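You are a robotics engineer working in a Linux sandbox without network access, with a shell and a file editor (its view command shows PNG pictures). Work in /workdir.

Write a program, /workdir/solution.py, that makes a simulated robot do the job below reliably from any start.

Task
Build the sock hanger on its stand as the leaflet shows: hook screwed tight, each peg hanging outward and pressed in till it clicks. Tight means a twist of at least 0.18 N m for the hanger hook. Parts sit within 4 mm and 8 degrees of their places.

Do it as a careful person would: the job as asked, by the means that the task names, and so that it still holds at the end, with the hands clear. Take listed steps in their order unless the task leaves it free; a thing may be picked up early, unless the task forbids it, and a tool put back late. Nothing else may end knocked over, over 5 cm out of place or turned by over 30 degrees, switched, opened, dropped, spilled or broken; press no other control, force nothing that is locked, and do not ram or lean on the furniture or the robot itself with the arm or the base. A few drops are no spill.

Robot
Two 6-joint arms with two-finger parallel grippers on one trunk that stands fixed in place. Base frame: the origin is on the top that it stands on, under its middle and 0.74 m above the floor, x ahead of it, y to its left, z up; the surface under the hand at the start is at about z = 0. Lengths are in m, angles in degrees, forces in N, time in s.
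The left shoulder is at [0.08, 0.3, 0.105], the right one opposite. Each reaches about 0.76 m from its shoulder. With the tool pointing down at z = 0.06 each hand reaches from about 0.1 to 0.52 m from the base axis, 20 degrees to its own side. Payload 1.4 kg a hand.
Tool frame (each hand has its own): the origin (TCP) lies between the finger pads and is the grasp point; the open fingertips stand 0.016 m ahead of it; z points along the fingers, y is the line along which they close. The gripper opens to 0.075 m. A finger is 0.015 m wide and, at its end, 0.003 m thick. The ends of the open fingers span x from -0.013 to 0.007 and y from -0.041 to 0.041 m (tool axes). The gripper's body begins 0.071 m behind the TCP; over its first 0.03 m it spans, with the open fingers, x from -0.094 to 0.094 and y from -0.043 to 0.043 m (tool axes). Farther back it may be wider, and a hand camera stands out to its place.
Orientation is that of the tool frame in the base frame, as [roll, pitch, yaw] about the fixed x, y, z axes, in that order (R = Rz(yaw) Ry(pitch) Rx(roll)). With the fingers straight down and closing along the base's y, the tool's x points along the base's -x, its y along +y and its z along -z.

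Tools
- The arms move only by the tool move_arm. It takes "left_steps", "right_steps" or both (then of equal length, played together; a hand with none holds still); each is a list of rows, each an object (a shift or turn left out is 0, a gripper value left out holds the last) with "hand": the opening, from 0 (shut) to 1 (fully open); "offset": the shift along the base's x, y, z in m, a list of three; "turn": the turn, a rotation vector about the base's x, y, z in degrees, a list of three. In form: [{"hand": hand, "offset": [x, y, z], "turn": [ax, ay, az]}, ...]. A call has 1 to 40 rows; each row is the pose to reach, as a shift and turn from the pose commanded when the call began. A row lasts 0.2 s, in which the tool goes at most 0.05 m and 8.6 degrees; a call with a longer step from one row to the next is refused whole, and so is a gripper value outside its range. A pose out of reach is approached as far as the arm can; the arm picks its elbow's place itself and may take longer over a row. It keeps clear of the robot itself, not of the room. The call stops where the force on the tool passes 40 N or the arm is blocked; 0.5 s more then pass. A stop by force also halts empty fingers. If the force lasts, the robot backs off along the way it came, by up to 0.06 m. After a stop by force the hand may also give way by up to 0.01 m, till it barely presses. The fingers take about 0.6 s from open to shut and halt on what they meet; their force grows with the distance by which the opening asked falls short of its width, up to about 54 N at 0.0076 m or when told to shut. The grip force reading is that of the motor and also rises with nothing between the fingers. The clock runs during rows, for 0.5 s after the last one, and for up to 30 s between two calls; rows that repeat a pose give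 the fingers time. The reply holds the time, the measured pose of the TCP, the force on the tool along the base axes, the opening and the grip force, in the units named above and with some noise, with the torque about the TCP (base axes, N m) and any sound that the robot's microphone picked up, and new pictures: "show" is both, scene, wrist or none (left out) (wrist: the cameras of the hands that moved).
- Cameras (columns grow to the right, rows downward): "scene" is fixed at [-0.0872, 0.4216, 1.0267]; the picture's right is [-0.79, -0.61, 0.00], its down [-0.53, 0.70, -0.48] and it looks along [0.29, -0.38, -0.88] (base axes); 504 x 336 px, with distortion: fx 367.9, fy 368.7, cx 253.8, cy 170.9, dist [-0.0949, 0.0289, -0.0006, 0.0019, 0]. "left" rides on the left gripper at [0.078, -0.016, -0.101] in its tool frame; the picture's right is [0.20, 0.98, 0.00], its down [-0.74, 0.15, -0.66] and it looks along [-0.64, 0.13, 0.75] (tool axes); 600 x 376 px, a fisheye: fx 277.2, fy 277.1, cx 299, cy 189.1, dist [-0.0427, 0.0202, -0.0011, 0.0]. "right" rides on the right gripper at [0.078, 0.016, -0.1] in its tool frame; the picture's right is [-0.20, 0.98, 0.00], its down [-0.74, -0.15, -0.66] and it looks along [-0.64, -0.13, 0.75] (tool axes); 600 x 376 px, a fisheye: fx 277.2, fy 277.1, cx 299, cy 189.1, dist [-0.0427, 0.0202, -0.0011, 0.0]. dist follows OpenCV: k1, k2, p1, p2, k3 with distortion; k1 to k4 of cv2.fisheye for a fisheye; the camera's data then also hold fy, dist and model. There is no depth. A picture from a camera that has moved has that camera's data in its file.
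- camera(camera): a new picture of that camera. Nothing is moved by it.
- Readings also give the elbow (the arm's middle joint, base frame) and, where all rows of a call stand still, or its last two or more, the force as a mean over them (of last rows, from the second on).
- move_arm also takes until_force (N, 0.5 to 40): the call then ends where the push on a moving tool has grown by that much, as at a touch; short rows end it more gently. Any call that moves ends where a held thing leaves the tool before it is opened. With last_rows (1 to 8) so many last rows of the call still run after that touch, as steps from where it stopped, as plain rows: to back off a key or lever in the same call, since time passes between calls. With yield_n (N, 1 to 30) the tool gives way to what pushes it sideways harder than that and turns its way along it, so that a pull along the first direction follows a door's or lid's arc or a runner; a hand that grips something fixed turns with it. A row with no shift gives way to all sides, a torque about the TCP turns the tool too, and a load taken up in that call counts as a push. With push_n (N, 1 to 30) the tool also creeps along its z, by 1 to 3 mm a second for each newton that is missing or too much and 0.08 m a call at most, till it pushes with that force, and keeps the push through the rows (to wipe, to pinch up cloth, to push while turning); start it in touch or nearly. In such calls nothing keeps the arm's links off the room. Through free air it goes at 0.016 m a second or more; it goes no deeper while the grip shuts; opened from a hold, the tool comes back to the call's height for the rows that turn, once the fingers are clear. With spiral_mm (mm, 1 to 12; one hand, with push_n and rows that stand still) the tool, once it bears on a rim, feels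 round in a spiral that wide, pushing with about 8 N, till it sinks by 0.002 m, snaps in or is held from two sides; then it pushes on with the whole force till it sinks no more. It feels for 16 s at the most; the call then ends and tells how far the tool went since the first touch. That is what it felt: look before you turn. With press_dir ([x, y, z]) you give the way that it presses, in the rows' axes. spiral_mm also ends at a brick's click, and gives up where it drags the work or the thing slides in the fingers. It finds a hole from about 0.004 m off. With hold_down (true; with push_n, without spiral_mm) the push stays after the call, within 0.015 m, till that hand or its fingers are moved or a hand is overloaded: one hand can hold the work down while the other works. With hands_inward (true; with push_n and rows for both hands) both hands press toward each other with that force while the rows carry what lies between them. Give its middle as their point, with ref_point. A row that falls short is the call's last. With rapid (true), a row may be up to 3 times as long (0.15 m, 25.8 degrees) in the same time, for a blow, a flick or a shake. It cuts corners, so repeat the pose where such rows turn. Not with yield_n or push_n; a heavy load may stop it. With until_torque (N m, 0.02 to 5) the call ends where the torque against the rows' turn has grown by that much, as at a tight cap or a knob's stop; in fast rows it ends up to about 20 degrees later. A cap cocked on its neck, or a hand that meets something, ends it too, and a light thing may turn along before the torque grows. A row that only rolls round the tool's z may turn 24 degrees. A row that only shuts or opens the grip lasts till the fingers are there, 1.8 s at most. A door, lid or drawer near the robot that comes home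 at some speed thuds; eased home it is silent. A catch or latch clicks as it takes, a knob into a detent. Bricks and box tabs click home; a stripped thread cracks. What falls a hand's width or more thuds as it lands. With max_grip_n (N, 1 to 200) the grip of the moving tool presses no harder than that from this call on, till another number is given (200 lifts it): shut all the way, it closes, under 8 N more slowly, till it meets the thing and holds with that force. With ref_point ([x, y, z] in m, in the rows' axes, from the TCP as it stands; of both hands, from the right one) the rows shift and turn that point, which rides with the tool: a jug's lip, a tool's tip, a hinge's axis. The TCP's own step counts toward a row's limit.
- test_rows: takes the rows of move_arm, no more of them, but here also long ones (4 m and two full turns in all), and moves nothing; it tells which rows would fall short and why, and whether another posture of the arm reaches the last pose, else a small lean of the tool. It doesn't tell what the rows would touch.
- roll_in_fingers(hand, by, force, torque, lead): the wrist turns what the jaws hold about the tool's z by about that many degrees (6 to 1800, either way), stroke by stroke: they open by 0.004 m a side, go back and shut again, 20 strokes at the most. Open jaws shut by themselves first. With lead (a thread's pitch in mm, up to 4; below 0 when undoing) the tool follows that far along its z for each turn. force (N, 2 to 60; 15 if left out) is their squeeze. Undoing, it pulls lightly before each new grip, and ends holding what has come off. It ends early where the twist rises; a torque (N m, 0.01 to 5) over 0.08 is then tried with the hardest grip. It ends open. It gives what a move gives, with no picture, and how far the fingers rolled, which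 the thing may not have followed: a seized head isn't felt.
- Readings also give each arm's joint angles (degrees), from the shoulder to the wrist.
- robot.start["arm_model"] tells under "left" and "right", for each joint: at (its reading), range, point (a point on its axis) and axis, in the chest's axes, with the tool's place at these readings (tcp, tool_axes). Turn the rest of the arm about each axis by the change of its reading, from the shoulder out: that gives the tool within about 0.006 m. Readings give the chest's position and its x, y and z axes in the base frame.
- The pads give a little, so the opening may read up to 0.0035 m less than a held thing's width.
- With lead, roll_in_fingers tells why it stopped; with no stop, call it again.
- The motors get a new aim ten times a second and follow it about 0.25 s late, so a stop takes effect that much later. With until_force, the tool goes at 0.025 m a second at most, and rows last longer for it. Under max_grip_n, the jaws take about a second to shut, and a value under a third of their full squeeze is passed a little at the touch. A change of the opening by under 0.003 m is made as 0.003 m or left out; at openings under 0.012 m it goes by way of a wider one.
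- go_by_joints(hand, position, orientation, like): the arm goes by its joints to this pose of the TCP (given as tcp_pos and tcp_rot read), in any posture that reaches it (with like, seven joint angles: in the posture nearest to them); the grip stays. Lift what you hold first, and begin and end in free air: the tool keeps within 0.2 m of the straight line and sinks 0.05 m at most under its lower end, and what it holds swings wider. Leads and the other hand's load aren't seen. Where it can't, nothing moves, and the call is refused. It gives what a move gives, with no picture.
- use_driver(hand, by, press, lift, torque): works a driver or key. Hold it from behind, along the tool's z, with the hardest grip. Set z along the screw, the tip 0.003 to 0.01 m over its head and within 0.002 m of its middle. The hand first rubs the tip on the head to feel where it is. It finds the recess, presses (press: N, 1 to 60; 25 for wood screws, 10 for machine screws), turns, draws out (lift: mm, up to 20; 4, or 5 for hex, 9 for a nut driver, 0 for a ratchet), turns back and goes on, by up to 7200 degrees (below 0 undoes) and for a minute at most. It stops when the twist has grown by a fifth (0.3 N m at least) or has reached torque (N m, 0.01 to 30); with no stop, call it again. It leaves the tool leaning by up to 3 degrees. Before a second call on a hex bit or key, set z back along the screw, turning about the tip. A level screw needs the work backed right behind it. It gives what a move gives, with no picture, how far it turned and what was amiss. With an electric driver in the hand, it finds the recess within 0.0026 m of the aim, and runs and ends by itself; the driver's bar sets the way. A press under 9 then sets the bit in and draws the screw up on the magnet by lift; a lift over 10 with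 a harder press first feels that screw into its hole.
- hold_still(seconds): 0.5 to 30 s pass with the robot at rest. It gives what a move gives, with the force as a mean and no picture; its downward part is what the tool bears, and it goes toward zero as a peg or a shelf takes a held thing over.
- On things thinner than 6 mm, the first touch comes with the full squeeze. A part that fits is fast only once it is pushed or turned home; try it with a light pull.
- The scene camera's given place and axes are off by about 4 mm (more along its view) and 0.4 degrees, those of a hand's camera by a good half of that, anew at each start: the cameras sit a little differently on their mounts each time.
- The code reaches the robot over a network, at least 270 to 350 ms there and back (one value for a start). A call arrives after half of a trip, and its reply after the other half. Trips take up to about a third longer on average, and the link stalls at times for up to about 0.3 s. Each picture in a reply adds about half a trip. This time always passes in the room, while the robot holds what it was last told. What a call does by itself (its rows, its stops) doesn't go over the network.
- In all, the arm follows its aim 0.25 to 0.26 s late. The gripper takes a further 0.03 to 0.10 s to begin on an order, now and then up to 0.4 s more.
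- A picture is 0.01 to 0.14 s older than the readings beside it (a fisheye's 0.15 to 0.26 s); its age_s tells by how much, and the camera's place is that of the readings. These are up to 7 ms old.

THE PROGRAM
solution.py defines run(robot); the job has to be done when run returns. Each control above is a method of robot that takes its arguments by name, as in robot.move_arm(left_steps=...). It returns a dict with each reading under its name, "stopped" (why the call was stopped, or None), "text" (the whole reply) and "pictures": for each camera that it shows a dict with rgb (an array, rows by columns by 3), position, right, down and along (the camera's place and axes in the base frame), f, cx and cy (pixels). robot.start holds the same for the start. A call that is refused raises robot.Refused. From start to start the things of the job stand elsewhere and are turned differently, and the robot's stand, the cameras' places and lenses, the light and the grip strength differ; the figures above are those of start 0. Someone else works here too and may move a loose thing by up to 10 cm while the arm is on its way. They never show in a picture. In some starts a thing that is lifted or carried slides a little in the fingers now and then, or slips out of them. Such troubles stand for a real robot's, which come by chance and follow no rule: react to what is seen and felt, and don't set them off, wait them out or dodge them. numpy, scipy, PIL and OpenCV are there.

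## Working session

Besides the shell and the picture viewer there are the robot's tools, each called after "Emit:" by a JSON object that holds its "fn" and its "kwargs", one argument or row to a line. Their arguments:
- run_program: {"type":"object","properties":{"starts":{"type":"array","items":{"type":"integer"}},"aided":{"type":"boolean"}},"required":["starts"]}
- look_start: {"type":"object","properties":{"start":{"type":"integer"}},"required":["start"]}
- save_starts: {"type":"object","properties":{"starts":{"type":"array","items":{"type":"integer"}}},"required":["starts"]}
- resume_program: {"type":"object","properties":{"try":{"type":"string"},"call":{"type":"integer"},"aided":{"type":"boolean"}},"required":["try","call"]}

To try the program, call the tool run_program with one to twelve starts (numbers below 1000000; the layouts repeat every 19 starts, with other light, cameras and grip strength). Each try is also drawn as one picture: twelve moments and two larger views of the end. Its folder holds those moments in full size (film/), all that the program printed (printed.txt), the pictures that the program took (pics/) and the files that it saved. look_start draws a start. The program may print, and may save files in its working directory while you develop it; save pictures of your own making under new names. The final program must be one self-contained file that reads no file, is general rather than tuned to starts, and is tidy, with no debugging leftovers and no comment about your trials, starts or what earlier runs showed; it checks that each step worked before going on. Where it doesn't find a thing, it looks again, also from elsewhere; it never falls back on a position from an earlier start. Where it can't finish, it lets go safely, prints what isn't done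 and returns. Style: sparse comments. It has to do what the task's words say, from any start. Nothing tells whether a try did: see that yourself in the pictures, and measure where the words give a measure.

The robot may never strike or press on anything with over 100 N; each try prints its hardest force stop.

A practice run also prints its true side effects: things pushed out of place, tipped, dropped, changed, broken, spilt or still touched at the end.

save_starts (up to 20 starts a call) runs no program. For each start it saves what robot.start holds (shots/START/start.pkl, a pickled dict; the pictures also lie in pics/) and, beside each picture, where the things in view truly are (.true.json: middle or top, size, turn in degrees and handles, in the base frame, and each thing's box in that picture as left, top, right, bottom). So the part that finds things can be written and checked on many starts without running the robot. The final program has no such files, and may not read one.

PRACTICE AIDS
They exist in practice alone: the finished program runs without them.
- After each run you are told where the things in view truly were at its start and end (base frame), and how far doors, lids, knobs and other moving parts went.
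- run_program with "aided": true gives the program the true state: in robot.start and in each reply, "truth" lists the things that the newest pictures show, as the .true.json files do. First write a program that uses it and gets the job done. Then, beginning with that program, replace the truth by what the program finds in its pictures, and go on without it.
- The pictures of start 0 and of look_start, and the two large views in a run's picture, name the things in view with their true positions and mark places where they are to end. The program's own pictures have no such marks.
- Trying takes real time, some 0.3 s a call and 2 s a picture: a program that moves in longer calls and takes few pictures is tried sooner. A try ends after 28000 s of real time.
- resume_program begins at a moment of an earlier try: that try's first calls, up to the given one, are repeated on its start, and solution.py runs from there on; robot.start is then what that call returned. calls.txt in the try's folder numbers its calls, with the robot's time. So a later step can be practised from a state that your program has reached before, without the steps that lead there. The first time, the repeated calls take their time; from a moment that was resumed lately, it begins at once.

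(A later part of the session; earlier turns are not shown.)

```bash
cd /workdir; cat src/d_fit.py src/f_chain.py src/g_hand.py src/h_kinds.py
```

```text
# ---------------------------------------------------------------- fitting shapes to pictures

RANDOM = np.random.default_rng(1)
UNITS = np.array([MM, MM, MM, DEG, DEG, DEG])


def doubt(*sigma):
    return np.diag((np.array(sigma, float) * UNITS) ** 2)


def carried(cov, source, target):
    """A doubt about a pose, given in the frame source, as it looks in the frame target."""
    M = inv(target) @ source
    R = M[:3, :3]
    A = np.block([[R, np.cross(M[:3, 3], R.T).T], [np.zeros((3, 3)), R]])
    return A @ cov @ A.T


class Body:
    """Shapes that move as one. T is in the base frame, or in the camera's if held; cov is its doubt at the pivot."""

    def __init__(self, shapes, T, cov=None, held=False, pivot=np.eye(4), weight=1.0):
        self.shapes = [(shapes, np.eye(4))] if isinstance(shapes, Shape) else list(shapes)
        self.T, self.prior, self.cov, self.pivot = T.copy(), T.copy(), cov, pivot
        self.held, self.weight = held, weight
        self.score, self.seen, self.left = 0.0, 0, cov

    def moved(self, d):
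        return nudge(self.T @ self.pivot, d) @ inv(self.pivot)

    def off(self):
        return between(self.prior @ self.pivot, self.T @ self.pivot)

    def placed(self, eye):
        T = self.T if self.held else inv(eye.T) @ self.T
        return [(s, T @ L) for s, L in self.shapes]


def edge_points(view, eye, bodies, blockers=()):
    """For each body and each of its shapes the visible samples: points, directions, pixels, normals, shape."""
    placed = [b.placed(eye) for b in list(bodies) + list(blockers)]
    everything = [p for group in placed for p in group]
    out = []
    for body, group in zip(bodies, placed):
        parts = []
        for (shape, L), here in zip(body.shapes, group):
            i, uv, normal = visible(view, shape, here[1], [p for p in everything if p is not here])
            if len(i):
                parts.append((apply(L, shape.P[i]), shape.along[i] @ L[:3, :3].T, uv, normal, shape))
        out.append(parts)
    return out


def batch_poses(D):
    T = np.tile(np.eye(4), (len(D), 1, 1))
    T[:, :3, :3], T[:, :3, 3] = Rotation.from_rotvec(D[:, 3:]).as_matrix(), D[:, :3]
    return T


def nearness(view, M, P, along, colour, width):
    """For each of the poses M (camera frame), how many of the samples lie on like edges of the picture."""
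    Rt = M[:, :3, :3].transpose(0, 2, 1).astype(np.float32)
    X = P.astype(np.float32) @ Rt + M[:, None, :3, 3].astype(np.float32)
    uv = view.project(X)
    t = view.project(X + 1e-3 * along.astype(np.float32) @ Rt) - uv
    layer = np.rint(np.arctan2(t[..., 0], -t[..., 1]) * 8 / math.pi).astype(int) % 8
    u = np.clip(np.rint(uv[..., 0]), 0, view.w - 1).astype(int)
    v = np.clip(np.rint(uv[..., 1]), 0, view.h - 1).astype(int)
    d = view.edge_distance(colour)[layer * view.h + v, u]
    return np.where(view.free[v, u] > 0, 1 / (1 + (d / width) ** 2), 0.35).sum(1)


def search(view, eye, bodies, free, blockers=(), cov=None, count=250, rounds=9, blur=6.0):
    """Moves one body, or the eye, within its doubt to where the shapes' edges lie on the picture's."""
    cov = free.cov if cov is None else cov
    spread, stiff = np.linalg.cholesky(cov), inv(cov)
    use = [b for b in bodies if b is free or (free is eye and not b.held)]
    rest = [b for b in bodies if b not in use] + list(blockers)
    score = 0.0
    for k in range(rounds):
        if k % 3 == 0:
            found = [(b, p) for b, parts in zip(use, edge_points(view, eye, use, rest)) for p in parts]
            total = sum(len(p[0]) for _, p in found)
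            if total < 8:
                return 0.0
            stride = 1 + total // 260
            found = [(b, p[0][::stride], p[1][::stride], p[4].colour) for b, p in found]
        D = RANDOM.standard_normal((count * (3 if k == 0 else 1), 6)) @ spread.T
        D[0] = 0
        trial = free.T @ free.pivot @ batch_poses(D) @ inv(free.pivot)
        width = blur * (1.3 / blur) ** (k / (rounds - 1))
        gain, n = 0.0, 0
        for body, P, along, colour in found:
            M = inv(trial) @ body.T if free is eye else trial if body.held else inv(eye.T) @ trial
            gain, n = gain + body.weight * nearness(view, M, P, along, colour, width), n + body.weight * len(P)
        away = free.off() + D
        best = np.argsort(0.003 * ((away @ stiff) * away).sum(1) - gain / n)[:max(8, count // 20)]
        free.T, score = trial[best[0]], gain[best[0]] / n
        E = D[best] - D[best[0]]
        spread = np.linalg.cholesky(0.55 * E.T @ E / len(E) + 0.2 * spread @ spread.T + 1e-14 * np.eye(6))
    return score


def refine(view, eye, bodies, blockers=(), reaches=(4, 3, 2)):
    """Least squares on the edges, for the eye and every body that has a doubt. Sets their score, seen and left."""
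    free = [b for b in [eye] + list(bodies) if b.cov is not None]
    slot = {id(b): slice(6 * k, 6 * k + 6) for k, b in enumerate(free)}
    stiff = block_diag(*[inv(b.cov) for b in free])
    for reach in reaches:
        groups = []
        for body, parts in zip(bodies, edge_points(view, eye, bodies, blockers)):
            body.score, body.seen = 0.0, sum(len(p[0]) for p in parts)
            if parts:
                peaks = [view.edge_peaks(p[2], p[3], reach, p[4].colour) for p in parts]
                groups.append([body] + [np.vstack([p[j] for p in parts]) for j in (0, 2, 3)]
                              + [np.vstack([p[j] for p in peaks]) for j in (0, 1)])
        for width in np.geomspace(0.7 * reach, max(0.7, 0.25 * reach), 4):
            H, g = stiff, -stiff @ np.concatenate([b.off() for b in free])
            for body, P, uv0, normal, offset, strength in groups:
                M = body.T if body.held else inv(eye.T) @ body.T
                X = apply(M, P)
                uv = view.project(X)
                r = offset - ((uv - uv0) * normal).sum(1)[:, None]
                w = strength / (1 + (r / width) ** 2) ** 2
                pick = np.argmax(w, axis=1)[:, None]
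                r, w, s = (np.take_along_axis(a, pick, 1)[:, 0] for a in (r, w, strength))
                body.score = float(np.mean(np.minimum(1, 2.5 * s) / (1 + (r / 0.9) ** 4)))
                slope = np.stack([((view.project(X + e) - uv) * normal).sum(1) for e in 1e-6 * np.eye(3)], 1) / 1e-6
                J = np.zeros((len(X), len(stiff)))
                for b, F, sign in ((body, M @ body.pivot, 1), (eye, eye.pivot, -1)):
                    if b.cov is not None and not (b is eye and body.held):
                        local = slope @ F[:3, :3]
                        J[:, slot[id(b)]] = sign * np.c_[local, np.cross(apply(inv(F), X), local)]
                w = w * body.weight * np.minimum(1, (0.16 / norm(X, axis=1)) ** 2)
                H, g = H + J.T @ (J * w[:, None]), g + J.T @ (w * r)
            step = np.linalg.solve(H, g)
            for b in free:
                b.T = b.moved(step[slot[id(b)]])
    cov = inv(H)
    for b in free:
        b.left = cov[slot[id(b)], slot[id(b)]]
    return sum(b.score * b.seen for b in bodies) / max(sum(b.seen for b in bodies), 1)


# ---------------------------------------------------------------- an arm's joints

def angle_about(axis, a, b):
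    return math.atan2(axis @ np.cross(a, b), a @ b - (a @ axis) * (b @ axis))


class Chain:
    """A turning base, three pitch joints and two crossing wrist joints."""

    def __init__(self, model, chest):
        self.use = use = [i for i, (lo, hi) in enumerate(model["range"]) if hi > lo]
        self.at = np.array(model["at"])[use] * DEG
        self.lo, self.hi = np.array(model["range"])[use].T * DEG
        self.point = np.array(model["point"])[use] + chest
        self.axis = np.array(model["axis"])[use]
        self.axis /= norm(self.axis, axis=1)[:, None]
        self.home = pose(np.array(model["tcp"]) + chest, square_up(np.array(model["tool_axes"]).T))
        self.wrist = self.point[5] + self.axis[5] * (self.axis[5] @ (self.point[4] - self.point[5]))
        self.base = self.point[0]
        bend = angle_about(self.axis[1], *np.diff(self.point[1:4], axis=0))
        self.lo[2] = max(self.lo[2], self.at[2] - bend + 16 * DEG)

    def frames(self, q):
        """The tool's pose, and each joint's place and axis."""
        M, points, axes = np.eye(4), [], []
        for p, a, turn in zip(self.point, self.axis, q - self.at):
            points.append(apply(M, p))
            axes.append(M[:3, :3] @ a)
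            R = rot(a * turn)
            M = M @ pose(p - R @ p, R)
        return M @ self.home, np.array(points), np.array(axes)

    def tool(self, q):
        return self.frames(q)[0]

    def wrist_at(self, T):
        return apply(T @ inv(self.home), self.wrist)

    def solve(self, T):
        """Joint angles for a pose, within their ranges or not; None if it is too far away."""
        p, a, n = self.point, self.axis, self.axis[1]
        M = T @ inv(self.home)
        first = angle_about(a[0], self.wrist - p[0], apply(M, self.wrist) - p[0])
        back = rot(-a[0] * first)
        R, wrist = back @ M[:3, :3], p[0] + back @ (apply(M, self.wrist) - p[0])
        roll = R @ a[5]
        pitch = angle_about(n, a[5], roll)
        P = rot(n * pitch)
        fifth = angle_about(a[4], a[5], P.T @ roll)
        sixth = angle_about(a[5], a[4], (P @ rot(a[4] * fifth)).T @ R @ a[4])
        upper, fore, span = p[2] - p[1], p[3] - p[2], wrist + P @ (p[3] - self.wrist) - p[1]
        bend = (span @ span - upper @ upper - fore @ fore) / (2 * norm(upper) * norm(fore))
        if abs(bend) > 0.985:
            return None
        now = angle_about(n, upper, fore)
        third = math.copysign(math.acos(bend), now) - now
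        second = angle_about(n, upper + rot(n * third) @ fore, span)
        q = self.at + [first, second, third, pitch - second - third, fifth, sixth]
        middle = (self.lo + self.hi) / 2
        return middle + wrap(q - middle)

    def room(self, q):
        """How far the joints are from the nearest end of their ranges."""
        return -math.pi if q is None else float(min((q - self.lo).min(), (self.hi - q).min()))


# ---------------------------------------------------------------- a hand: where it truly is, and moving it

STROKE = 0.075
TRIM = np.array([3, 3, 4, 0.8, 0.8, 0.8]) * UNITS
BASE, JOINT, TOOL, SAG, LASH, LOCAL = (slice(6 * k, 6 * k + 6) for k in range(6))
LOCAL_DOUBT = doubt(0.7, 0.7, 0.7, 0.25, 0.25, 0.25)


class Trouble(Exception):
    """A step went wrong in a way that trying again may mend."""


class Lost(Trouble):
    """A part is not where it was thought to be."""

    def __init__(self, thing, why):
        super().__init__(f"the {thing.kind.name} {why}")
        self.thing = thing


class Hand:
    """The readings are some millimetres and degrees off; a Kalman filter learns that error from the pictures."""

    def __init__(self, robot, name):
        self.robot, self.name = robot, name
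        self.chain = Chain(robot.start["arm_model"][name], np.array(robot.start["chest position"]))
        self.error = np.zeros(36)
        self.cov = block_diag(doubt(8, 8, 5, 1.5, 1.5, 1.5), np.eye(6) * (1.5 * DEG) ** 2, doubt(3, 3, 3, 1, 1, 1),
                              np.diag(np.array([0.01, 0.15, 0.2, 0.7, 0.7, 0.7]) * DEG) ** 2,
                              np.eye(6) * (0.2 * DEG) ** 2, LOCAL_DOUBT)
        self.lash, self.trim, self.read, self.thing = np.zeros(6), np.zeros(6), None, None
        self.note(robot.start)
        self.sent, self.asked, self.drift = self.read.copy(), self.opening, 0.5
        self.mount = inv(self.read) @ View(robot.start["pictures"][name]).T
        self.mount_cov = doubt(2, 2, 3, 0.2, 0.2, 0.2)

    def note(self, reply):
        def get(key):
            return np.array(reply[f"{self.name}_{key}"], float)

        read = pose(get("tcp_pos"), Rotation.from_euler("xyz", get("tcp_rot"), degrees=True).as_matrix())
        q = get("joint angles")[self.chain.use] * DEG
        if self.read is not None:
            self.lash = np.clip(self.lash + (q - self.q) / (0.3 * DEG), -1, 1)
            step = between(self.read, read)
            keep = math.exp(-norm(step[:3]) / 0.15 - norm(step[3:]) / 0.7)
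            self.error[LOCAL] *= keep
            self.cov[LOCAL] *= keep
            self.cov[:, LOCAL] *= keep
            self.cov[LOCAL, LOCAL] += (1 - keep ** 2) * LOCAL_DOUBT
        self.read, self.q, self.opening = read, q, float(get("grip_width"))
        self.force, self.torque, self.text = get("force"), get("torque"), reply["text"]

    def corrected(self, read, q, lash=0.0):
        T, points, axes = self.chain.frames(q)
        weights = np.array([[0, 0.65, 0.65, 0, 0, 0], [0, 0, 0.5, 0.5, 0, 0], [0, 0, 0, 0, 0.7, 0.7]]) * 9.8
        load = np.zeros(6)
        for w, last in zip(weights, (1, 2, 5)):
            arm = w @ points - w.sum() * points[:last + 1]
            load[:last + 1] += axes[:last + 1, 1] * arm[:, 0] - axes[:last + 1, 0] * arm[:, 1]
        e = self.error
        bent = self.chain.tool(q + e[JOINT] + e[SAG] * load + e[LASH] * lash)
        base = nudge(pose(self.chain.base), e[BASE]) @ pose(-self.chain.base)
        return nudge(base @ bent @ inv(T) @ read, e[TOOL] + e[LOCAL]), points, axes, load

    @property
    def T(self):
        return self.corrected(self.read, self.q, self.lash)[0]

    def reach(self, T, rounds=3):
        """The reading and the joint angles at which the tool truly is at T; None, None if too far."""
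        read = T @ inv(self.T) @ self.read if rounds > 2 else T
        for _ in range(rounds):
            q = self.chain.solve(read)
            if q is None:
                return None, None
            read = T @ inv(self.corrected(read, q, self.lash if rounds > 2 else 0.0)[0]) @ read
        return read, self.chain.solve(read)

    def room(self, T):
        rough = self.chain.room(self.chain.solve(T))
        return rough if not -10 * DEG < rough < 14 * DEG else self.chain.room(self.reach(T, 1)[1])

    def eye(self):
        """The camera as a body to fit, with the doubt that the filter has about it."""
        T, points, axes, load = self.corrected(self.read, self.q, self.lash)
        back = block_diag(T[:3, :3].T, T[:3, :3].T)
        J = back @ np.vstack([np.cross(axes, T[:3, 3] - points).T, axes.T])
        base = np.block([[np.eye(3), np.cross(np.eye(3), T[:3, 3] - self.chain.base).T], [np.zeros((3, 3)), np.eye(3)]])
        self.slope = np.hstack([back @ base, J, np.eye(6), J * load, J * self.lash, np.eye(6)])
        cov = self.slope @ self.cov @ self.slope.T + doubt(0.1, 0.1, 0.1, 0.04, 0.04, 0.04)
        return Body([], T @ self.mount, cov, pivot=inv(self.mount))

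    def learn(self, eye):
        gain = self.cov @ self.slope.T @ inv(eye.cov)
        self.error = self.error + gain @ eye.off()
        self.cov = self.cov - gain @ (eye.cov - eye.left) @ gain.T

    def fingers(self, opening):
        return [(shapes[side], shift(0, side * opening / 2, 0)) for shapes in (FINGERS, FINGER_BASES) for side in (1, -1)]

    def shapes(self, T, opening):
        own = self.fingers(opening) + [(WRIST, np.eye(4)), (CAMERA_ROD, np.eye(4)), (CAMERA, self.mount)]
        return [(s, T @ L) for s, L in own]

    def bones(self, q):
        """Points along the arm from its elbow to its gripper."""
        T, points, _ = self.chain.frames(q)
        joints = [points[2], points[3], self.chain.wrist_at(T), apply(T, (-0.04, 0, -0.1))]
        return np.vstack([np.linspace(a, b, n) for a, b, n in zip(joints, joints[1:], (8, 3, 3))])

    def links(self):
        _, points, axes = self.chain.frames(self.q)
        out = self.shapes(self.T, self.opening)
        for a, b in zip(points[1:3], points[2:4]):
            x = (b - a) / norm(b - a)
            out.append((LINK, pose(a, square_up(np.array([x, axes[1], np.cross(x, axes[1])]).T))))
        return out

    def width(self):
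        return max(self.opening, self.thing.grasp.width) if self.thing else self.opening

    def view(self, reply):
        view = View(reply["pictures"][self.name])
        own = self.fingers(self.width()) + [(WRIST, np.eye(4))]
        view.free[view.cover([(s, inv(self.mount) @ L) for s, L in own], 3)] = 0
        return view

    def find_fingers(self, reply):
        """Learns the camera's place on the gripper from the empty fingers in a picture."""
        view = View(reply["pictures"][self.name])
        view.free[280:] = 0
        eye = Body([], self.mount, self.mount_cov)
        fingers = [Body(self.fingers(self.opening)[:2], np.eye(4), weight=0.3)]
        search(view, eye, fingers, eye, count=150, blur=4)
        if refine(view, eye, fingers, reaches=(3, 2)) > 0.4:
            self.error[TOOL] += between(eye.T @ inv(self.mount), np.eye(4))
            self.mount, self.mount_cov = eye.T, eye.left + doubt(0.2, 0.2, 0.3, 0.01, 0.01, 0.01)

    def rows(self, poses, opening=None):
        rows = []
        for T in poses:
            row = {"offset": (T[:3, 3] - self.sent[:3, 3]).tolist(),
                   "turn": (rotvec(T[:3, :3] @ self.sent[:3, :3].T) / DEG).tolist()}
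            rows.append(row if opening is None else dict(row, hand=min(1.0, max(0.0, opening / STROKE))))
        return rows

    def send(self, poses, opening=None, picture=False, **options):
        """Commands poses (as readings). Returns the reply; after a stop the command is taken to be the reading."""
        poses = list(poses) + [poses[-1]] * (2 if picture else 0)
        for k in range(0, len(poses), 40):
            part, last = poses[k:k + 40], k + 40 >= len(poses)
            shown = {"show": "wrist"} if picture and last else {}
            reply = self.robot.move_arm(**{f"{self.name}_steps": self.rows(part, opening)}, **shown, **options)
            self.note(reply)
            self.asked = self.asked if opening is None else opening
            self.sent = part[-1]
            if reply["stopped"]:
                self.sent, self.trim, self.drift = self.read.copy(), np.zeros(6), 1.0
                break
        if self.thing and self.asked == 0 and self.opening < 0.4 * self.thing.grasp.width:
            raise Lost(self.let_go(), "slipped out of the fingers")
        return reply

    def take(self, thing, grasp, T):
        thing.T, thing.hand, thing.grasp, thing.racked, self.thing = T, self, grasp, False, thing

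    def let_go(self):
        thing = self.thing
        thing.T, thing.hand, self.thing = self.T @ thing.T, None, None
        return thing

    def steps(self, goal, step=0.03, turn=7 * DEG, start=None):
        start = self.sent if start is None else start
        d = between(start, goal)
        n = int(max(norm(d[:3]) / step, norm(d[3:]) / turn)) + 1
        return [blend(start, goal, (k + 1) / n) for k in range(n)]

    def command(self, T):
        """What to command for a true pose, allowing for how the arm has lately fallen short."""
        read, q = self.reach(T)
        if self.chain.room(q) < -0.5 * DEG:
            raise Trouble("a place is out of reach")
        return pose(read[:3, 3] + self.trim[:3], rot(self.trim[3:]) @ read[:3, :3])

    def go(self, T, step=0.02, touching=False, **options):
        """Straight to a true pose."""
        self.trim *= math.exp(-norm(self.miss(T)) / 0.05)
        reply = self.send(self.steps(self.command(T), step), **options)
        if not touching and not reply["stopped"]:
            short = np.r_[-self.miss(T), rotvec(T[:3, :3] @ self.T[:3, :3].T)]
            self.trim = np.clip(self.trim + 0.7 * short, -TRIM, TRIM)
        return reply

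    def wiggle(self, T, radius, point, twist=0.0, turns=3, **options):
        """Circles round a pose, first wider and then closer again, turning to and fro about a point of the tool."""
        poses, centre, start = [], pose(apply(T, point)), self.command(T) @ inv(T)
        for s in np.arange(1, 6 * turns + 1) / (6 * turns):
            size, a = math.sin(math.pi * s ** 1.5) ** 0.7 if s < 1 else 0.0, 2 * math.pi * turns * s
            move = flat(size * radius * math.cos(a), size * radius * math.sin(a), 0, size * twist * math.sin(1.5 * a))
            poses.append(start @ centre @ move @ inv(centre) @ T)
        return self.send(self.steps(poses[0]) + poses[1:], **options)

    def sweep(self, T, centre, angle, **options):
        """From a pose round an upright axis."""
        n = int(abs(angle) / (8.3 * DEG)) + 1
        turns = [pose(centre) @ flat(0, 0, 0, angle * k / n) @ pose(-centre) for k in range(1, n + 1)]
        poses = [self.sent]
        for M in turns:
            poses += self.steps(self.command(M @ T), turn=8.5 * DEG, start=poses[-1])
        return self.send(poses, **options)

    def miss(self, T, point=(0, 0, 0)):
        return apply(self.T, point) - apply(T, point)

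    def settle(self, T, within, point=(0, 0, 0), tries=5):
        """Goes on correcting till a point that rides with the tool is within so many millimetres."""
        for _ in range(tries):
            if norm(self.miss(T, point) / within) < MM and norm(between(self.T, T)[3:]) < 0.9 * DEG:
                return
            self.go(T)

    def grip(self, opening, **options):
        return self.send([self.sent] * 2, opening, **options)


# ---------------------------------------------------------------- kinds of part, and ways to hold them

class Grasp:
    """The tool's pose in a part's frame, from where the fingertips end (mm) and how the tool points (degrees)."""

    def __init__(self, tip, heading, tilt, width, cost=0.0, spare=7, frame=np.eye(4)):
        R = aim(heading * DEG, tilt * DEG)
        low = (6 if tilt >= 0 else -6) * R[2, 0]
        self.T = frame @ pose((np.array(tip) - R @ (1, 0, 15.5) - low * UP) * MM, R)
        self.width, self.open, self.cost = width * MM, (width + 2 * spare) * MM, cost
        self.name = (tuple(tip), heading, tilt)


class Kind:
    """hover: how far over its grasp a hand stops to look; lift: how far the part first goes straight up;
    entry: how far over its place it may first catch; tip: the point of it that has to find the way in;
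    proud: how far over its place it rests until it is screwed or pressed home."""

    def __init__(self, name, shape, count, hover, lift, entry, tip, grasps, period=2 * math.pi, proud=0.0):
        self.name, self.shape, self.count, self.period, self.proud = name, shape, count, period, proud
        self.hover, self.lift, self.entry, self.tip = hover, lift, entry, np.array(tip)
        self.grasps = sorted(grasps, key=lambda g: g.cost)
        self.rests = [pose((0, 0, -shape.box[0][2]))]

    def rested(self, T):
        """The nearest pose in which the part rests on the table."""
        rest = max(self.rests, key=lambda rest: rest[2, :3] @ T[2, :3])
        turned = flat(0, 0, 0, yaw_of(T @ inv(rest))) @ rest
        return shift(*(apply(T, self.shape.middle) - apply(turned, self.shape.middle))[:2], 0) @ turned


def lean_cost(tilt, best):
    return abs(tilt - best) / 20 + max(0, -tilt) / 20


def hook_grasp(quarter, tilt):
    """By the ring's faces for an even quarter, by its rim for an odd one."""
    x, y = rot(UP * quarter * math.pi / 2)[:2, 0] * 8
    z, width = ((68, 8), (55, 54.5))[quarter % 2]
    return Grasp((x, y, z), 90 * quarter, tilt, width, lean_cost(tilt, 40), 10.2)


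ARMS = Kind("arm", ARM, 8, 0.04, 0.022, 0.0112, (0.003, 0, 0), [
    Grasp((x, 0, 2), heading, tilt, 11.7, lean_cost(tilt, 20) + abs(x - 38) / 15 + heading / 400)
    for x in (38, 26, 56, 12, 70) for heading in (0, 180) for tilt in range(-20, 46, 10)])
HUBS = Kind("hub", HUB, 1, 0.05, 0.025, 0.0138, (0, 0, 0), [
    Grasp((0, 0, 33.5), heading, tilt, 14.1, lean_cost(tilt, 25), 10)
    for heading in range(0, 360, 15) for tilt in range(5, 46, 10)], 45 * DEG)
COVERS = Kind("cover", COVER, 1, 0.04, 0.025, 0.030, (0, 0, 0), [
    Grasp((0, 0, 5.5), heading, tilt, 27.4, lean_cost(tilt, 25), 10)
    for heading in range(0, 360, 15) for tilt in range(5, 46, 10)], 0.0)
HOOKS = Kind("hook", HOOK, 1, 0.045, 0.02, 0.012, (0, 0, 0), [
    hook_grasp(quarter, tilt) for quarter in range(4) for tilt in range(20, 56, 5)], proud=0.0082)
PEGS = Kind("peg", PEG, 8, 0.035, 0.026, 0.010, (0, 0, -0.01), [
    Grasp((x, 0, 1.5), heading, tilt, 11.7, x / 25 + lean_cost(tilt, 25), 6)
    for x in (3, 17) for heading in (0, 180) for tilt in range(-25, 76, 10)] + [
    Grasp((0, 0, 0), heading, tilt, 19.7, 1 + lean / 7 + lean_cost(tilt, 25), 6, pose((0.021, 0, z), rot((0, -lean * DEG, 0))))
    for lean, z in ((0, 0.0085), (7, 0.0095)) for heading in (90, 270) for tilt in range(-25, 76, 10)], proud=0.004)
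KINDS = (HUBS, COVERS, ARMS, HOOKS, PEGS)
```

```bash
cd /workdir; cat src/i_world.py src/j_plan.py
```

```text
# ---------------------------------------------------------------- what stands where

ON_TABLE = doubt(8, 8, 0.15, 0.1, 0.1, 10)


def on_table(spots):
    return (spots[:, 0] > 0.0) & (spots[:, 0] < 0.75) & (np.abs(spots[:, 1]) < 0.8)


class Thing:
    """A part or a fixture. While it is held, T is its pose in the tool's frame."""

    def __init__(self, shape, T, kind=None, cov=None):
        self.shape, self.T, self.kind, self.cov = shape, T, kind, cov
        self.built, self.racked, self.grasp, self.hand = False, False, None, None
        self.sure = 0.0

    def middle(self):
        return apply(self.T, self.shape.middle)

    def body(self, cov):
        """For fitting; the doubt is along upright axes through its middle."""
        return Body(self.shape, self.T, cov, pivot=inv(self.T) @ flat(*self.middle(), yaw_of(self.T)))


class World:
    def __init__(self, hands):
        self.hands, self.things = hands, []
        self.stand = self.leaflet = self.rack = None
        self.sides = np.array([-0.42, 0.42])

    def of(self, kind, built=None):
        return [t for t in self.things if t.kind is kind and built in (None, t.built)]

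    def fixtures(self):
        return [t for t in (self.stand, self.leaflet, self.rack) if t]

    def standing(self, but=()):
        return [t for t in self.fixtures() + self.things if t.hand is None and t not in but]

    def blockers(self, but=()):
        return [Body(t.shape, t.T) for t in self.standing(but)]

    def mask_robot(self, view, camera, hands):
        view.free[view.cover([(s, inv(camera) @ T) for h in hands for s, T in h.links()], 1)] = 0

    def find_sides(self, view):
        """How far the table is seen to go to the right and to the left; a wall may stand there."""
        x, y = np.mgrid[0.0:0.7:0.01, -1.0:1.0:0.005]
        uv = view.project(apply(inv(view.T), np.stack([x, y, 0 * x], -1)))
        r, g, b = np.log(view.sample(view.soft, uv) + 6).transpose(2, 0, 1)
        free = view.is_free(uv)
        middle = free & (np.abs(y) < 0.3) & (x < 0.45)
        wood = free & (np.abs(r - b - np.median((r - b)[middle])) < 0.15) & (np.abs(r - g - np.median((r - g)[middle])) < 0.07)
        table = y[0][wood.sum(0) >= np.maximum(5, 0.35 * free.sum(0))]
        if len(table):
            self.sides = np.array([min(self.sides[0], table.min()), max(self.sides[1], table.max())])

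    def scan(self, view, eye, shape, places, yaws, cov, tries=4):
        """The best fit of something that stands on the table at one of many places."""
        use = np.flatnonzero(shape.N1[:, 2] + shape.N2[:, 2] > (0.3 if shape is STAND else -2))
        use = use[::1 + len(use) // 90]
        M, found = inv(eye.T) @ batch_poses(np.c_[places, np.zeros((len(places), 4))]), []
        for yaw in yaws:
            R = rot(UP * yaw)
            gain = nearness(view, M, shape.P[use] @ R.T, shape.along[use] @ R.T, None, 2.0)
            for _ in range(tries):
                k = np.argmax(gain)
                found.append((gain[k], flat(*places[k], 0, yaw)))
                gain[norm(places - places[k], axis=1) < 0.02] = 0
        bodies = [Body(shape, T, cov) for _, T in sorted(found, key=lambda f: -f[0])[:2 * tries]]
        body = max(bodies, key=lambda b: search(view, eye, [b], b, self.blockers(), count=60, rounds=5, blur=3))
        body.prior = body.T.copy()
        refine(view, eye, [body], self.blockers())
        return body

    def find_fixtures(self, view, eye):
        def grid(x0, x1, y0, y1, step):
            return np.mgrid[x0:x1:step, y0:y1:step].reshape(2, -1).T

        if not self.stand:
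            body = self.scan(view, eye, STAND, grid(0.2, 0.62, -0.45, 0.5, 0.007), np.array([0, 30, -30]) * DEG,
                             doubt(6, 6, 0.1, 0.01, 0.01, 12))
            if body.score < 0.55:
                return
            self.stand = Thing(STAND, flat(*body.T[:2, 3], 0, wrap(yaw_of(body.T), 90 * DEG)))
        x, y = self.stand.T[:2, 3]
        if not self.leaflet:
            body = self.scan(view, eye, LEAFLET, grid(x + 0.08, x + 0.3, y - 0.25, y + 0.25, 0.005),
                             np.arange(-15, 16, 2) * DEG, doubt(4, 4, 0.1, 0.01, 0.01, 1.5))
            if body.score < 0.4:
                return
            self.leaflet = Thing(LEAFLET, flat(*body.T[:2, 3], 0, yaw_of(body.T)), cov=doubt(3, 3, 0.1, 0.1, 0.1, 0.7))
        if not self.rack:
            self.find_rack(view, eye)

    def unexplained(self, view, eye, colour, but=()):
        """The pixels of a colour that nothing known accounts for."""
        known = [(t.shape, t.T) for t in self.standing(but) if t.shape.colour == colour or t is self.leaflet]
        known += [(t.shape, t.hand.T @ t.T) for t in self.things if t.hand]
        return (view.colour(colour) > 0.5) & (view.free > 0) & ~view.cover([(s, inv(eye.T) @ T) for s, T in known], 2)

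    def find_rack(self, view, eye):
        v, u = np.nonzero(self.unexplained(view, eye, "yellow"))
        spots = view.on_level(eye.T, np.c_[u, v], 0.055)[:, :2] if len(u) else np.zeros((0, 2))
        spots = spots[on_table(spots)]
        if len(spots) < 60:
            return
        shapes = [(RACK, np.eye(4)), (HOOK, HOOK_ON_RACK)] + [(PEG, L) for L in PEGS_IN_RACK]
        middle, cov = shift(0.05, 0.075, 0), doubt(20, 30, 0.1, 0.01, 0.01, 7)
        bodies = [Body(shapes, flat(*np.median(spots, 0), 0, yaw) @ inv(middle), cov, pivot=middle)
                  for yaw in np.arange(0, 360, 15) * DEG]
        body = max(bodies, key=lambda b: search(view, eye, [b], b, count=80, rounds=3, blur=3))
        body.prior = body.T.copy()
        search(view, eye, [body], body, cov=doubt(6, 25, 0.1, 0.01, 0.01, 3), blur=3)
        if refine(view, eye, [body]) > 0.35:
            self.rack = Thing(RACK, flat(*body.T[:2, 3], 0, yaw_of(body.T)), cov=doubt(4, 4, 0.1, 0.1, 0.1, 1))
            for shape, L in shapes[1:]:
                self.things.append(Thing(shape, self.rack.T @ L, PEGS if shape is PEG else HOOKS))
                self.things[-1].racked, self.things[-1].sure = True, 0.8

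    def judge(self, view, eye, body, blob, blockers):
        """How well a fitted body explains a patch of colour and the edges in it, and how much of it shows."""
        whole = view.cover(body.placed(eye))
        own = whole & (view.free > 0)
        drawn = np.ones(blob.shape, np.uint8)
        for part in edge_points(view, eye, [body], blockers)[0]:
            u, v = np.rint(part[2]).astype(int).T
            drawn[v, u] = 0
        near = cv2.distanceTransform(drawn, cv2.DIST_L2, 3)
        edges = view.edge_pixels() & (cv2.dilate(blob.astype(np.uint8), np.ones((3, 3))) > 0) & (view.free > 0)
        explained = np.mean(near[edges] < 3) if edges.any() else 0.0
        match = (body.score * explained * (own & blob).sum() / max(1, (own | blob).sum())) ** (1 / 3)
        return match, (own & blob).sum() / max(1, whole.sum())

    def identify(self, view, eye, blob, kinds, but=()):
        """The part, lying in one of its resting poses, that fits a patch of colour best."""
        v, u = np.nonzero(blob)
        blockers, best = self.blockers(but), (0.0, None)
        for kind in kinds:
            trials = []
            for rest in kind.rests:
                middle = apply(rest, kind.shape.middle)
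                spots = view.on_level(eye.T, np.c_[u, v], middle[2])[:, :2]
                centre = spots.mean(0)
                pixel = norm(np.r_[centre, 0] - eye.T[:3, 3]) / view.f[0]
                if not on_table(centre[None])[0] or not 0.3 < norm(spots - centre, axis=1).max() / kind.shape.radius < 2.2:
                    continue
                for yaw in np.arange(0, kind.period + 1e-6 if rest is kind.rests[0] else 7, 15 * DEG)[:24]:
                    thing = Thing(kind.shape, flat(*centre, 0, yaw) @ shift(-middle[0], -middle[1], 0) @ rest, kind)
                    body = thing.body(ON_TABLE)
                    trials.append((search(view, eye, [body], body, count=40, rounds=3, blur=max(2.0, 0.004 / pixel)), thing, body))
            for _, thing, body in sorted(trials, key=lambda t: -t[0])[:5]:
                body.prior = body.T.copy()
                search(view, eye, [body], body, blockers, doubt(3, 3, 0.15, 0.1, 0.1, 4), count=60, rounds=5, blur=3)
                refine(view, eye, [body], blockers, reaches=(3, 2))
                match, shown = self.judge(view, eye, body, blob, blockers)
                if match > best[0]:
                    thing.T, thing.sure = body.T, match * min(1.0, shown + 0.15)
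                    best = match, thing
        return best[1] if best[0] > 0.6 else None

    def discover(self, view, eye):
        """Adds the parts that show in a picture and are missing or only guessed at so far."""
        still = Body([], eye.T)
        for colour in ("blue", "teal"):
            kinds = [k for k in KINDS if k.shape.colour == colour and sum(t.sure > 0.7 for t in self.of(k)) < k.count]
            guessed = [t for t in self.things if t.kind in kinds and t.sure <= 0.7]
            n, labels, stats, _ = cv2.connectedComponentsWithStats(self.unexplained(view, still, colour, guessed).astype(np.uint8))
            for k in sorted(range(1, n), key=lambda k: -stats[k, 4])[:12]:
                thing = self.identify(view, still, labels == k, kinds, guessed) if stats[k, 4] >= 25 else None
                if thing:
                    self.add(thing)

    def add(self, thing):
        same = [t for t in self.things if t.shape.colour == thing.shape.colour and t.hand is None
                and (Obstacles([(t.shape, t.T)]).gap([(thing.shape, thing.T)]) < 0 or norm(t.middle() - thing.middle()) < 0.02)]
        if all(t.sure < thing.sure and not t.built for t in same):
            self.things = [t for t in self.things if t not in same] + [thing]
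            if len(self.of(thing.kind)) > thing.kind.count:
                self.things.remove(min(self.of(thing.kind, False), key=lambda t: t.sure))

    def complete(self):
        return all(sum(t.sure > 0.7 for t in self.of(k)) == k.count for k in KINDS)


# ---------------------------------------------------------------- planning

ARMS_APART = 0.115


def obstacles(world, hand, but=(), other=True):
    placed = [(t.shape, t.T) for t in world.standing(but)] + [(MAST, np.eye(4))]
    for h in world.hands:
        placed.append((POST, pose((*h.chain.base[:2], 0))))
        if other and h is not hand:
            placed += h.links()
    return Obstacles(placed, world.sides + [0.01, -0.01])


def strain(hand, T, opening, around, rise, caution=1.0):
    """The cost of working at T and of rising straight from it; None if the arm can't or the hand would touch."""
    room = hand.room(T)
    if room < 4 * DEG * caution:
        return None
    room = min(room, hand.room(raised(T, rise)))
    if room < 2 * DEG * caution or lowest(hand.shapes(T, opening)[2:]) < 0.005 + 0.003 * caution:
        return None
    gap = 0.012
    for dz in (0, rise / 2, rise):
        shapes = hand.shapes(raised(T, dz), opening)
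        gap = min(around.gap(shapes[2:], gap + 0.003, 0.005) - 0.003, around.gap(shapes[:2], gap - 0.005, -0.002) + 0.005)
        if gap < 0.004 + 0.0016 * caution:
            return None
    return 1.5 * max(0, 1 - room / (12 * DEG)) + 2 * (1 - gap / 0.012)


def lifted(hand, q, dz):
    """Joint angles that hold the tool higher, leaning it outward as far as that takes."""
    T, _, axes = hand.chain.frames(q)
    for lean in range(0, 61, 10):
        up = hand.chain.solve(pose(T[:3, 3] + dz * UP, rot(-axes[1] * lean * DEG) @ T[:3, :3]))
        if hand.chain.room(up) > 2 * DEG:
            return up
    return None


def route(hand, goal, around, opening, bones, margin=0.022):
    """Joint angles to pass through from where the hand is to the goal, keeping clear of everything."""
    def where(q):
        return hand.corrected(hand.chain.tool(q), q)[0]

    def clearance(T, need):
        shapes = hand.shapes(T, opening) + ([(hand.thing.shape, T @ hand.thing.T)] if hand.thing else [])
        return min(lowest(shapes), around.gap(shapes, need + 0.001, need - 0.001))

    def size(d):
        return norm(d * [0.4, 0.4, 0.35, 0.2, 0.2, 0.12], axis=-1)

    def passable(q):
        own = hand.bones(q)
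        if cdist(own, bones).min() < apart or around.off_walls(own[:, 1]) < 0.045:
            return False
        T = where(q)
        need = min([margin] + [gap - 0.002 + 0.25 * norm(T[:3, 3] - E[:3, 3]) for E, gap in ends])
        return clearance(T, need) >= need

    def free(a, b):
        n = int(size(b - a) / 0.015) + 2
        return all(passable(a + (b - a) * k / n) for k in sorted(range(1, n), key=lambda k: -(k & -k)))

    nodes = [np.clip(hand.q, hand.chain.lo, hand.chain.hi), goal]
    ends, apart = [], min([ARMS_APART] + [cdist(hand.bones(q), bones).min() - 0.005 for q in nodes])
    for T in map(where, nodes):
        shapes = hand.shapes(T, opening) + ([(hand.thing.shape, T @ hand.thing.T)] if hand.thing else [])
        ends.append((T, min(lowest(shapes), around.gap(shapes, margin, -1))))
    checked = {}
    for batch in range(8):
        if batch == 0:
            more = [lifted(hand, nodes[0] + s * (goal - nodes[0]), dz) for s in (0, 0.5, 1) for dz in (0.03, 0.07, 0.12, 0.18)]
        else:
            more = [lifted(hand, nodes[0] + RANDOM.choice([0, 1, RANDOM.random()]) * (goal - nodes[0])
                           + RANDOM.standard_normal(6) * RANDOM.uniform(3, 15) * DEG, RANDOM.uniform(0, 0.16)) for _ in range(20)]
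        nodes += [q for q in more if q is not None and passable(q)]
        Q = np.array(nodes)
        cost = size(Q[:, None] - Q[None]) + 0.01
        for (i, j), ok in checked.items():
            cost[i, j] = cost[j, i] = cost[i, j] * ok
        for _ in range(60):
            length, before = dijkstra(cost, indices=0, return_predecessors=True)
            if np.isinf(length[1]):
                break
            path = [1]
            while path[-1]:
                path.append(before[path[-1]])
            for i, j in (sorted(pair) for pair in zip(path, path[1:])):
                if (i, j) not in checked:
                    checked[i, j] = free(nodes[i], nodes[j])
                if not checked[i, j]:
                    cost[i, j] = cost[j, i] = 0
                    break
            else:
                return [nodes[i] for i in path[::-1]]
    raise Trouble("no free way for the arm")
```

```bash
cd /workdir; cat src/k_skills.py src/l_choose.py
```

```text
# ---------------------------------------------------------------- looking, travelling, picking up

JOSTLED = doubt(0.3, 0.3, 0.05, 0.05, 0.05, 0.5)
IN_HAND = doubt(1.5, 0.5, 1.5, 0.6, 3, 0.8)
PLAY = doubt(1, 1, 0.2, 0.2, 0.2, 1.2)
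SEATED = doubt(1, 1, 1.5, 1.5, 1.5, 1.5)
WIDE_OPEN = 0.055


class Skills:
    def __init__(self, robot):
        self.robot = robot
        self.hands = [Hand(robot, name) for name in HANDS]
        self.world = World(self.hands)

    def other(self, hand):
        return self.hands[hand is self.hands[0]]

    def look(self, hand, reply=None, focus=None, spread=ON_TABLE):
        """Fits what is known to a picture of a hand's camera. Returns the bodies by thing."""
        world = self.world
        if reply is None or hand.name not in reply["pictures"]:
            reply = self.robot.camera(camera=hand.name)
        view, eye = hand.view(reply), hand.eye()
        world.mask_robot(view, eye.T, [self.other(hand)])

        def shows(thing):
            X = apply(inv(eye.T), thing.middle())
            return norm(X) < 0.3 + 2 * thing.shape.radius and X[2] > 0.4 * norm(X) - thing.shape.radius

        def known():
            bodies = {t: t.body(t.cov + JOSTLED if t.built else t.cov) for t in shown
                      if (t.built or t.kind is None) and t is not focus}
            for t in shown:
                if t.racked and t is not focus and world.rack in bodies:
                    bodies[t] = Body(t.shape, t.T, doubt(1, 1, 0.3, 1, 1, 1.5), weight=0.5)
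            if hand.thing:
                bodies[hand.thing] = Body(hand.thing.shape, inv(hand.mount) @ hand.thing.T, IN_HAND, True, inv(hand.thing.T))
            return bodies, [Body(t.shape, t.T) for t in shown if t not in bodies and t is not focus]

        shown = [t for t in world.standing() if shows(t)]
        bodies, blockers = known()
        anchors = [b for t, b in bodies.items() if t is not world.leaflet]
        unsure = math.sqrt(np.trace(eye.cov[:3, :3]) + 0.12 ** 2 * np.trace(eye.cov[3:, 3:]))
        if unsure > 0.002:
            tries = []
            for _ in range(3 if unsure > 0.006 else 1):
                eye.T = eye.prior.copy()
                tries.append((search(view, eye, anchors, eye, blockers, blur=min(8.0, 2 + 700 * unsure)), eye.T))
            value, eye.T = max(tries, key=lambda t: t[0])
            if value < 0.45:
                eye.T = eye.prior.copy()
        if world.of(HOOKS, True) and world.stand in bodies:
            self.follow_hanger(view, eye, bodies)
            bodies, blockers = known()
        rest = list(bodies.values()) + blockers
        if focus:
            body = bodies[focus] = self.find(view, eye, focus, rest, spread, min(unsure, 0.01))
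        if hand.thing:
            body = bodies[hand.thing]
            search(view, eye, [body], body, [b for b in rest if b is not body], count=150, rounds=7, blur=5)
            body.prior = blend(body.prior, body.T, 0.5)
        refine(view, eye, list(bodies.values()), blockers)
        if any(b.score > 0.45 and b.seen > 30 for b in bodies.values() if not b.held):
            hand.learn(eye)
        for t, b in bodies.items():
            if b.score > 0.45 and b.seen > 25 and b.cov is not None:
                if t is world.rack:
                    for part in world.things:
                        if part.racked and part not in bodies:
                            part.T = b.T @ inv(t.T) @ part.T
                t.T = hand.mount @ b.T if b.held else b.T
                if t.built or t.kind is None:
                    t.cov = b.left + doubt(0.1, 0.1, 0.02, 0.02, 0.02, 0.05)
        self.seen = view, eye
        return bodies

    def follow_hanger(self, view, eye, bodies):
        """The hanger has some play in the stand; moves all its parts by what a picture shows of that."""
        stand, parts = self.world.stand, [t for t in self.world.things if t.built and t.hand is None]
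        firm = [t for t in parts if t.kind in (ARMS, COVERS)]
        whole = Body([(t.shape, t.T) for t in firm], np.eye(4), PLAY, pivot=raised(stand.T, 0.09))
        others = [b for t, b in bodies.items() if t not in firm and t is not stand]
        if search(view, eye, [whole], whole, others + [bodies[stand]], count=100, rounds=5, blur=4) > 0.4:
            refine(view, eye, [whole, bodies[stand]], others, reaches=(3, 2))
        if whole.score > 0.5 and whole.seen > 80:
            for t in parts:
                t.T = whole.T @ t.T
        self.whole = whole

    def find(self, view, eye, thing, blockers, spread, unsure):
        """Searches round where a thing was; an arm is also tried end for end."""
        starts = [thing.T]
        if thing.kind is ARMS and not thing.built and thing.sure < 1:
            starts.append(pose(thing.middle()) @ flat(0, 0, 0, math.pi) @ pose(-thing.middle()) @ thing.T)
        best = None
        for T in starts:
            body = Thing(thing.shape, T).body(spread)
            cov = spread + doubt(*[400 * unsure] * 3, *[100 * unsure] * 3)
            value = search(view, eye, [body], body, blockers, cov, blur=8 if spread[0, 0] > 1e-5 else 4)
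            if best is None or value > best[0]:
                best = value, body
        body = best[1]
        d = body.off() * [1, 1, 0, 0, 0, 1]
        body.prior = nudge(body.prior @ body.pivot, d) @ inv(body.pivot)
        return body

    def travel(self, hand, T, opening=None, picture=False, but=()):
        """To a true pose, round everything that is known."""
        read, q = hand.reach(T)
        if hand.chain.room(q) < 0:
            raise Trouble("a place is out of reach")
        span = hand.width() if opening is None else max(opening, hand.opening)
        other = self.other(hand)
        path = route(hand, q, obstacles(self.world, hand, but), span, other.bones(other.q))
        poses, fix = [], inv(hand.chain.tool(hand.q)) @ hand.read
        for a, b in zip(path, path[1:]):
            track = [hand.chain.tool(a + (b - a) * s) @ fix for s in np.linspace(0, 1, 9)]
            d = np.array([between(A, B) for A, B in zip(track, track[1:])])
            n = int(8 * max(norm(d[:, :3], axis=1).max() / 0.04, norm(d[:, 3:], axis=1).max() / (7.5 * DEG))) + 1
            shares = np.r_[0.4, np.arange(1, n + 1) + 0.2, n + 0.8] / (n + 1)
            poses += [hand.chain.tool(a + (b - a) * s) @ fix for s in list(shares) + [1]]
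        hand.trim[:] = 0
        poses[-1] = read
        rows = []
        for P in poses:
            rows += hand.steps(P, 0.048, 8.4 * DEG, rows[-1] if rows else None)
        reply = hand.send(rows, opening, picture)
        if reply["stopped"]:
            raise Trouble(f"the {hand.name} arm was stopped: {reply['stopped']}")
        hand.sent, hand.drift = blend(hand.sent, hand.read, hand.drift), max(0.1, hand.drift / (1 + hand.drift))
        return reply

    def park(self, hand, azimuth=65):
        """Folds an arm up, high and pointing to its own side as far as the wall allows."""
        walls = Obstacles([], self.world.sides)
        for way in np.arange(azimuth, -40, -5) * DEG * np.sign(hand.chain.base[1]):
            T = pose(hand.chain.base * [1, 1, 0] + rot(UP * way) @ (0.23, 0, 0.23), aim(way, 25 * DEG))
            if walls.gap(hand.shapes(T, STROKE), 0.05) > 0.045:
                break
        if norm(hand.miss(T)) > 0.03:
            self.travel(hand, T)

    def glance(self):
        reply = self.robot.camera(camera="scene")
        view = View(reply["pictures"]["scene"])
        eye = Body([], view.T)
        self.world.mask_robot(view, view.T, self.hands)
        self.world.find_sides(view)
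        self.world.find_fixtures(view, eye)
        if self.world.leaflet:
            self.world.discover(view, eye)

    def survey(self):
        for azimuth in (None, 75, 20, -15):
            if azimuth is not None:
                for hand in self.hands:
                    self.park(hand, azimuth)
            self.glance()
            if self.world.complete():
                return

    def get_bearings(self, hand):
        """Pictures of a fixture from a few sides, from which the filter learns the arm's error."""
        base = hand.chain.base
        spots = [self.world.stand.middle(), self.world.rack.middle()]
        target = spots[int(norm((spots[0] - base)[:2]) > 0.55)]
        way = math.atan2(*(target - base)[1::-1])
        for turn, tilt, height in ((0, 25, 0.2), (45, 20, 0.17), (-45, 20, 0.17)):
            for back in (0.03, 0.06, 0.1):
                T = pose(target * [1, 1, 0] + rot(UP * way) @ (-back, 0, height), aim(way + turn * DEG, tilt * DEG))
                if hand.room(T) > 3 * DEG and obstacles(self.world, hand).gap(hand.shapes(T, STROKE), 0.035) > 0.03:
                    reply = self.travel(hand, T, STROKE if turn == 0 else WIDE_OPEN, picture=True)
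                    hand.find_fingers(reply)
                    self.look(hand, reply)
                    break

    def pick(self, hand, thing, grasp):
        hover = thing.kind.hover
        for _ in range(3):
            reply = self.travel(hand, self.above(hand, thing.T @ grasp.T, hover), max(WIDE_OPEN, grasp.open), picture=True)
            before = thing.T
            self.locate(hand, thing, reply, ON_TABLE)
            if strain(hand, thing.T @ grasp.T, grasp.open, obstacles(self.world, hand, [thing]), thing.kind.lift, 0.2) is None:
                raise Trouble(f"the {thing.kind.name} lies otherwise than it seemed")
            moved = between(before @ grasp.T, thing.T @ grasp.T)
            if norm(moved[:3]) < 0.02 and norm(moved[3:]) < 15 * DEG:
                break
        hand.go(self.above(hand, thing.T @ grasp.T, 0.7 * hover), opening=grasp.open)
        reply = hand.go(raised(thing.T @ grasp.T, 0.006), step=0.008, picture=True)
        self.locate(hand, thing, reply, doubt(2, 2, 0.15, 0.1, 0.1, 2))
        hand.settle(thing.T @ grasp.T, (1.2, 1.2, 1.2), tries=4)
        offset = between(grasp.T, inv(thing.T) @ hand.T) * [1, 0, 1, 0, 1, 0]
        hand.grip(0.0)
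        if abs(hand.opening - grasp.width + 0.001) > 0.003:
            hand.grip(grasp.open)
            hand.go(self.above(hand, hand.T, hover))
            raise Lost(thing, "was missed by the fingers")
        hand.take(thing, grasp, inv(nudge(grasp.T, offset)))
        return hand.go(self.above(hand, hand.T, thing.kind.lift), step=0.008)

    def above(self, hand, T, height):
        """As far above a pose as asked, or as the arm gets."""
        for share in (1, 0.85, 0.7, 0.55, 0.4):
            if hand.room(raised(T, share * height)) > 1.5 * DEG:
                break
        return raised(T, share * height)

    def locate(self, hand, thing, reply, spread):
        body = self.look(hand, reply, thing, spread)[thing]
        if body.score < 0.5 or body.seen < 25:
            raise Lost(thing, "is not where it was")
        thing.sure, thing.cov = 1.0, body.left


# ---------------------------------------------------------------- choosing what goes where, and with which hand

DETOUR = 8.0


class Planner:
    """Costs of picking and placing one kind of part, in the world as it stands. Goals are (pose, cost) pairs."""

    def __init__(self, world, kind):
        self.world, self.kind, self.known = world, kind, {}
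        self.ways = [(hand, grasp) for grasp in kind.grasps for hand in world.hands]

    def cost(self, hand, grasp, T, rise, but=None):
        if (hand, but) not in self.known:
            self.known[hand, but] = obstacles(self.world, hand, [but], False)
        key = hand, grasp, but, T.tobytes()
            c = strain(hand, T @ grasp.T, grasp.open, self.known[hand, but], rise)
            self.known[key] = math.inf if c is None else c + 0.2 * abs(hand.chain.solve(T @ grasp.T)[5])

    def picking(self, hand, grasp, thing):
        return self.cost(hand, grasp, thing.T, self.kind.lift, thing)

    def placing(self, hand, grasp, goals, but=None):
        best = math.inf, None
        for k, (T, extra) in enumerate(goals):
            if extra < best[0]:
                best = min(best, (extra + self.cost(hand, grasp, T, self.kind.entry + 0.007, but), k), key=lambda b: b[0])
        return best

    def direct(self, thing, goals):
        best, but = (math.inf, None, None), thing if thing.T[2, 3] > 0.065 else None
        for hand, grasp in self.ways:
            if grasp.cost >= best[0]:
                break
            c = grasp.cost + self.picking(hand, grasp, thing)
            if c < best[0]:
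                c += self.placing(hand, grasp, goals, but)[0]
                best = min(best, (c, hand, grasp), key=lambda b: b[0])
        return best

    def best_ways(self, cost, count):
        found = []
        for hand, grasp in self.ways:
            if len(found) >= count and grasp.cost > sorted(f[0] for f in found)[count - 1]:
                break
            found.append((grasp.cost + cost(hand, grasp), hand, grasp))
        return sorted((f for f in found if f[0] < math.inf), key=lambda f: f[0])[:count]

    def spots(self, thing, rests):
        """Free places on the table, the nearest to the way from the part to the stand first."""
        kind, start = self.kind, (thing.hand.T @ thing.T if thing.hand else thing.T)[:2, 3]
        places = np.mgrid[0.12:0.5:0.035, -0.5:0.55:0.035].reshape(2, -1).T
        length = norm(places - start, axis=1) + norm(places - self.world.stand.T[:2, 3], axis=1)
        around = obstacles(self.world, None, [thing], False)
        for place in places[np.argsort(length)]:
            if around.gap([(ROOM, shift(*place, 0))], 0.01) > 0.001:
                for rest in rests:
                    centred = shift(*(apply(rest, kind.shape.middle) * [-1, -1, 0])) @ rest
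                    for yaw in np.arange(0, max(kind.period, 0.1) if rest is kind.rests[0] else 6.2, 20 * DEG):
                        T = flat(*place, 0, yaw) @ centred
                        if around.gap([(kind.shape, T)], 0.026) > 0.025:
                            yield T

    def relay(self, thing, firsts, goals):
        """Where to set a part down so that a second grasp can take it to a goal."""
        seconds = self.best_ways(lambda hand, grasp: self.placing(hand, grasp, goals, thing)[0], 16)
        best, found = (math.inf, None, None, None), 0

        def cheapest(ways, T):
            out = math.inf, None, None
            for c, hand, grasp in ways:
                if c < out[0]:
                    out = min(out, (c + self.cost(hand, grasp, T, self.kind.lift, thing), hand, grasp), key=lambda b: b[0])
            return out

        for rest in self.kind.rests:
            def usable(ways):
                return [w for w in ways if (rest @ w[2].T)[2, 2] < -0.3 and abs((rest @ w[2].T)[2, 1]) < 0.3]

            ones, twos = usable(firsts), usable(seconds)
            for T in self.spots(thing, [rest]) if ones and twos else ():
                second = cheapest(twos, T)[0]
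                if second < best[0]:
                    first, hand, grasp = cheapest(ones, T)
                    found += first < math.inf
                    best = min(best, (first + second, hand, grasp, T), key=lambda b: b[0])
                found += 0.02 * (found > 0)
                if found > 20:
                    break
            if found:
                break
        return best

    def next_move(self, things, slots, busy):
        """The part, hand, grasp and slot to go on with, and where to set the part down on the way, if need be."""
        plans = [[self.direct(t, goals) for goals in slots.values()] for t in things]
        costs = np.minimum(DETOUR, [[p[0] for p in row] for row in plans])
        pairs = list(zip(*linear_sum_assignment(costs)))

        def urgency(pair):
            near = norm((things[pair[0]].middle() - self.world.stand.middle())[:2])
            return 100 * (costs[pair] >= DETOUR) + 0.3 * costs[pair] + 10 * min(near, 0.25) + (plans[pair[0]][pair[1]][1] is not busy)

        for i, j in sorted(pairs, key=urgency):
            thing, slot, (_, hand, grasp), spot = things[i], list(slots)[j], plans[i][j], None
            if hand is None:
                firsts = self.best_ways(lambda hand, grasp: self.picking(hand, grasp, thing), 16)
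                _, hand, grasp, spot = self.relay(thing, firsts, slots[slot])
            if hand:
                return thing, hand, grasp, slot, spot
        raise Trouble(f"no way to get the next {self.kind.name} to its place")
```

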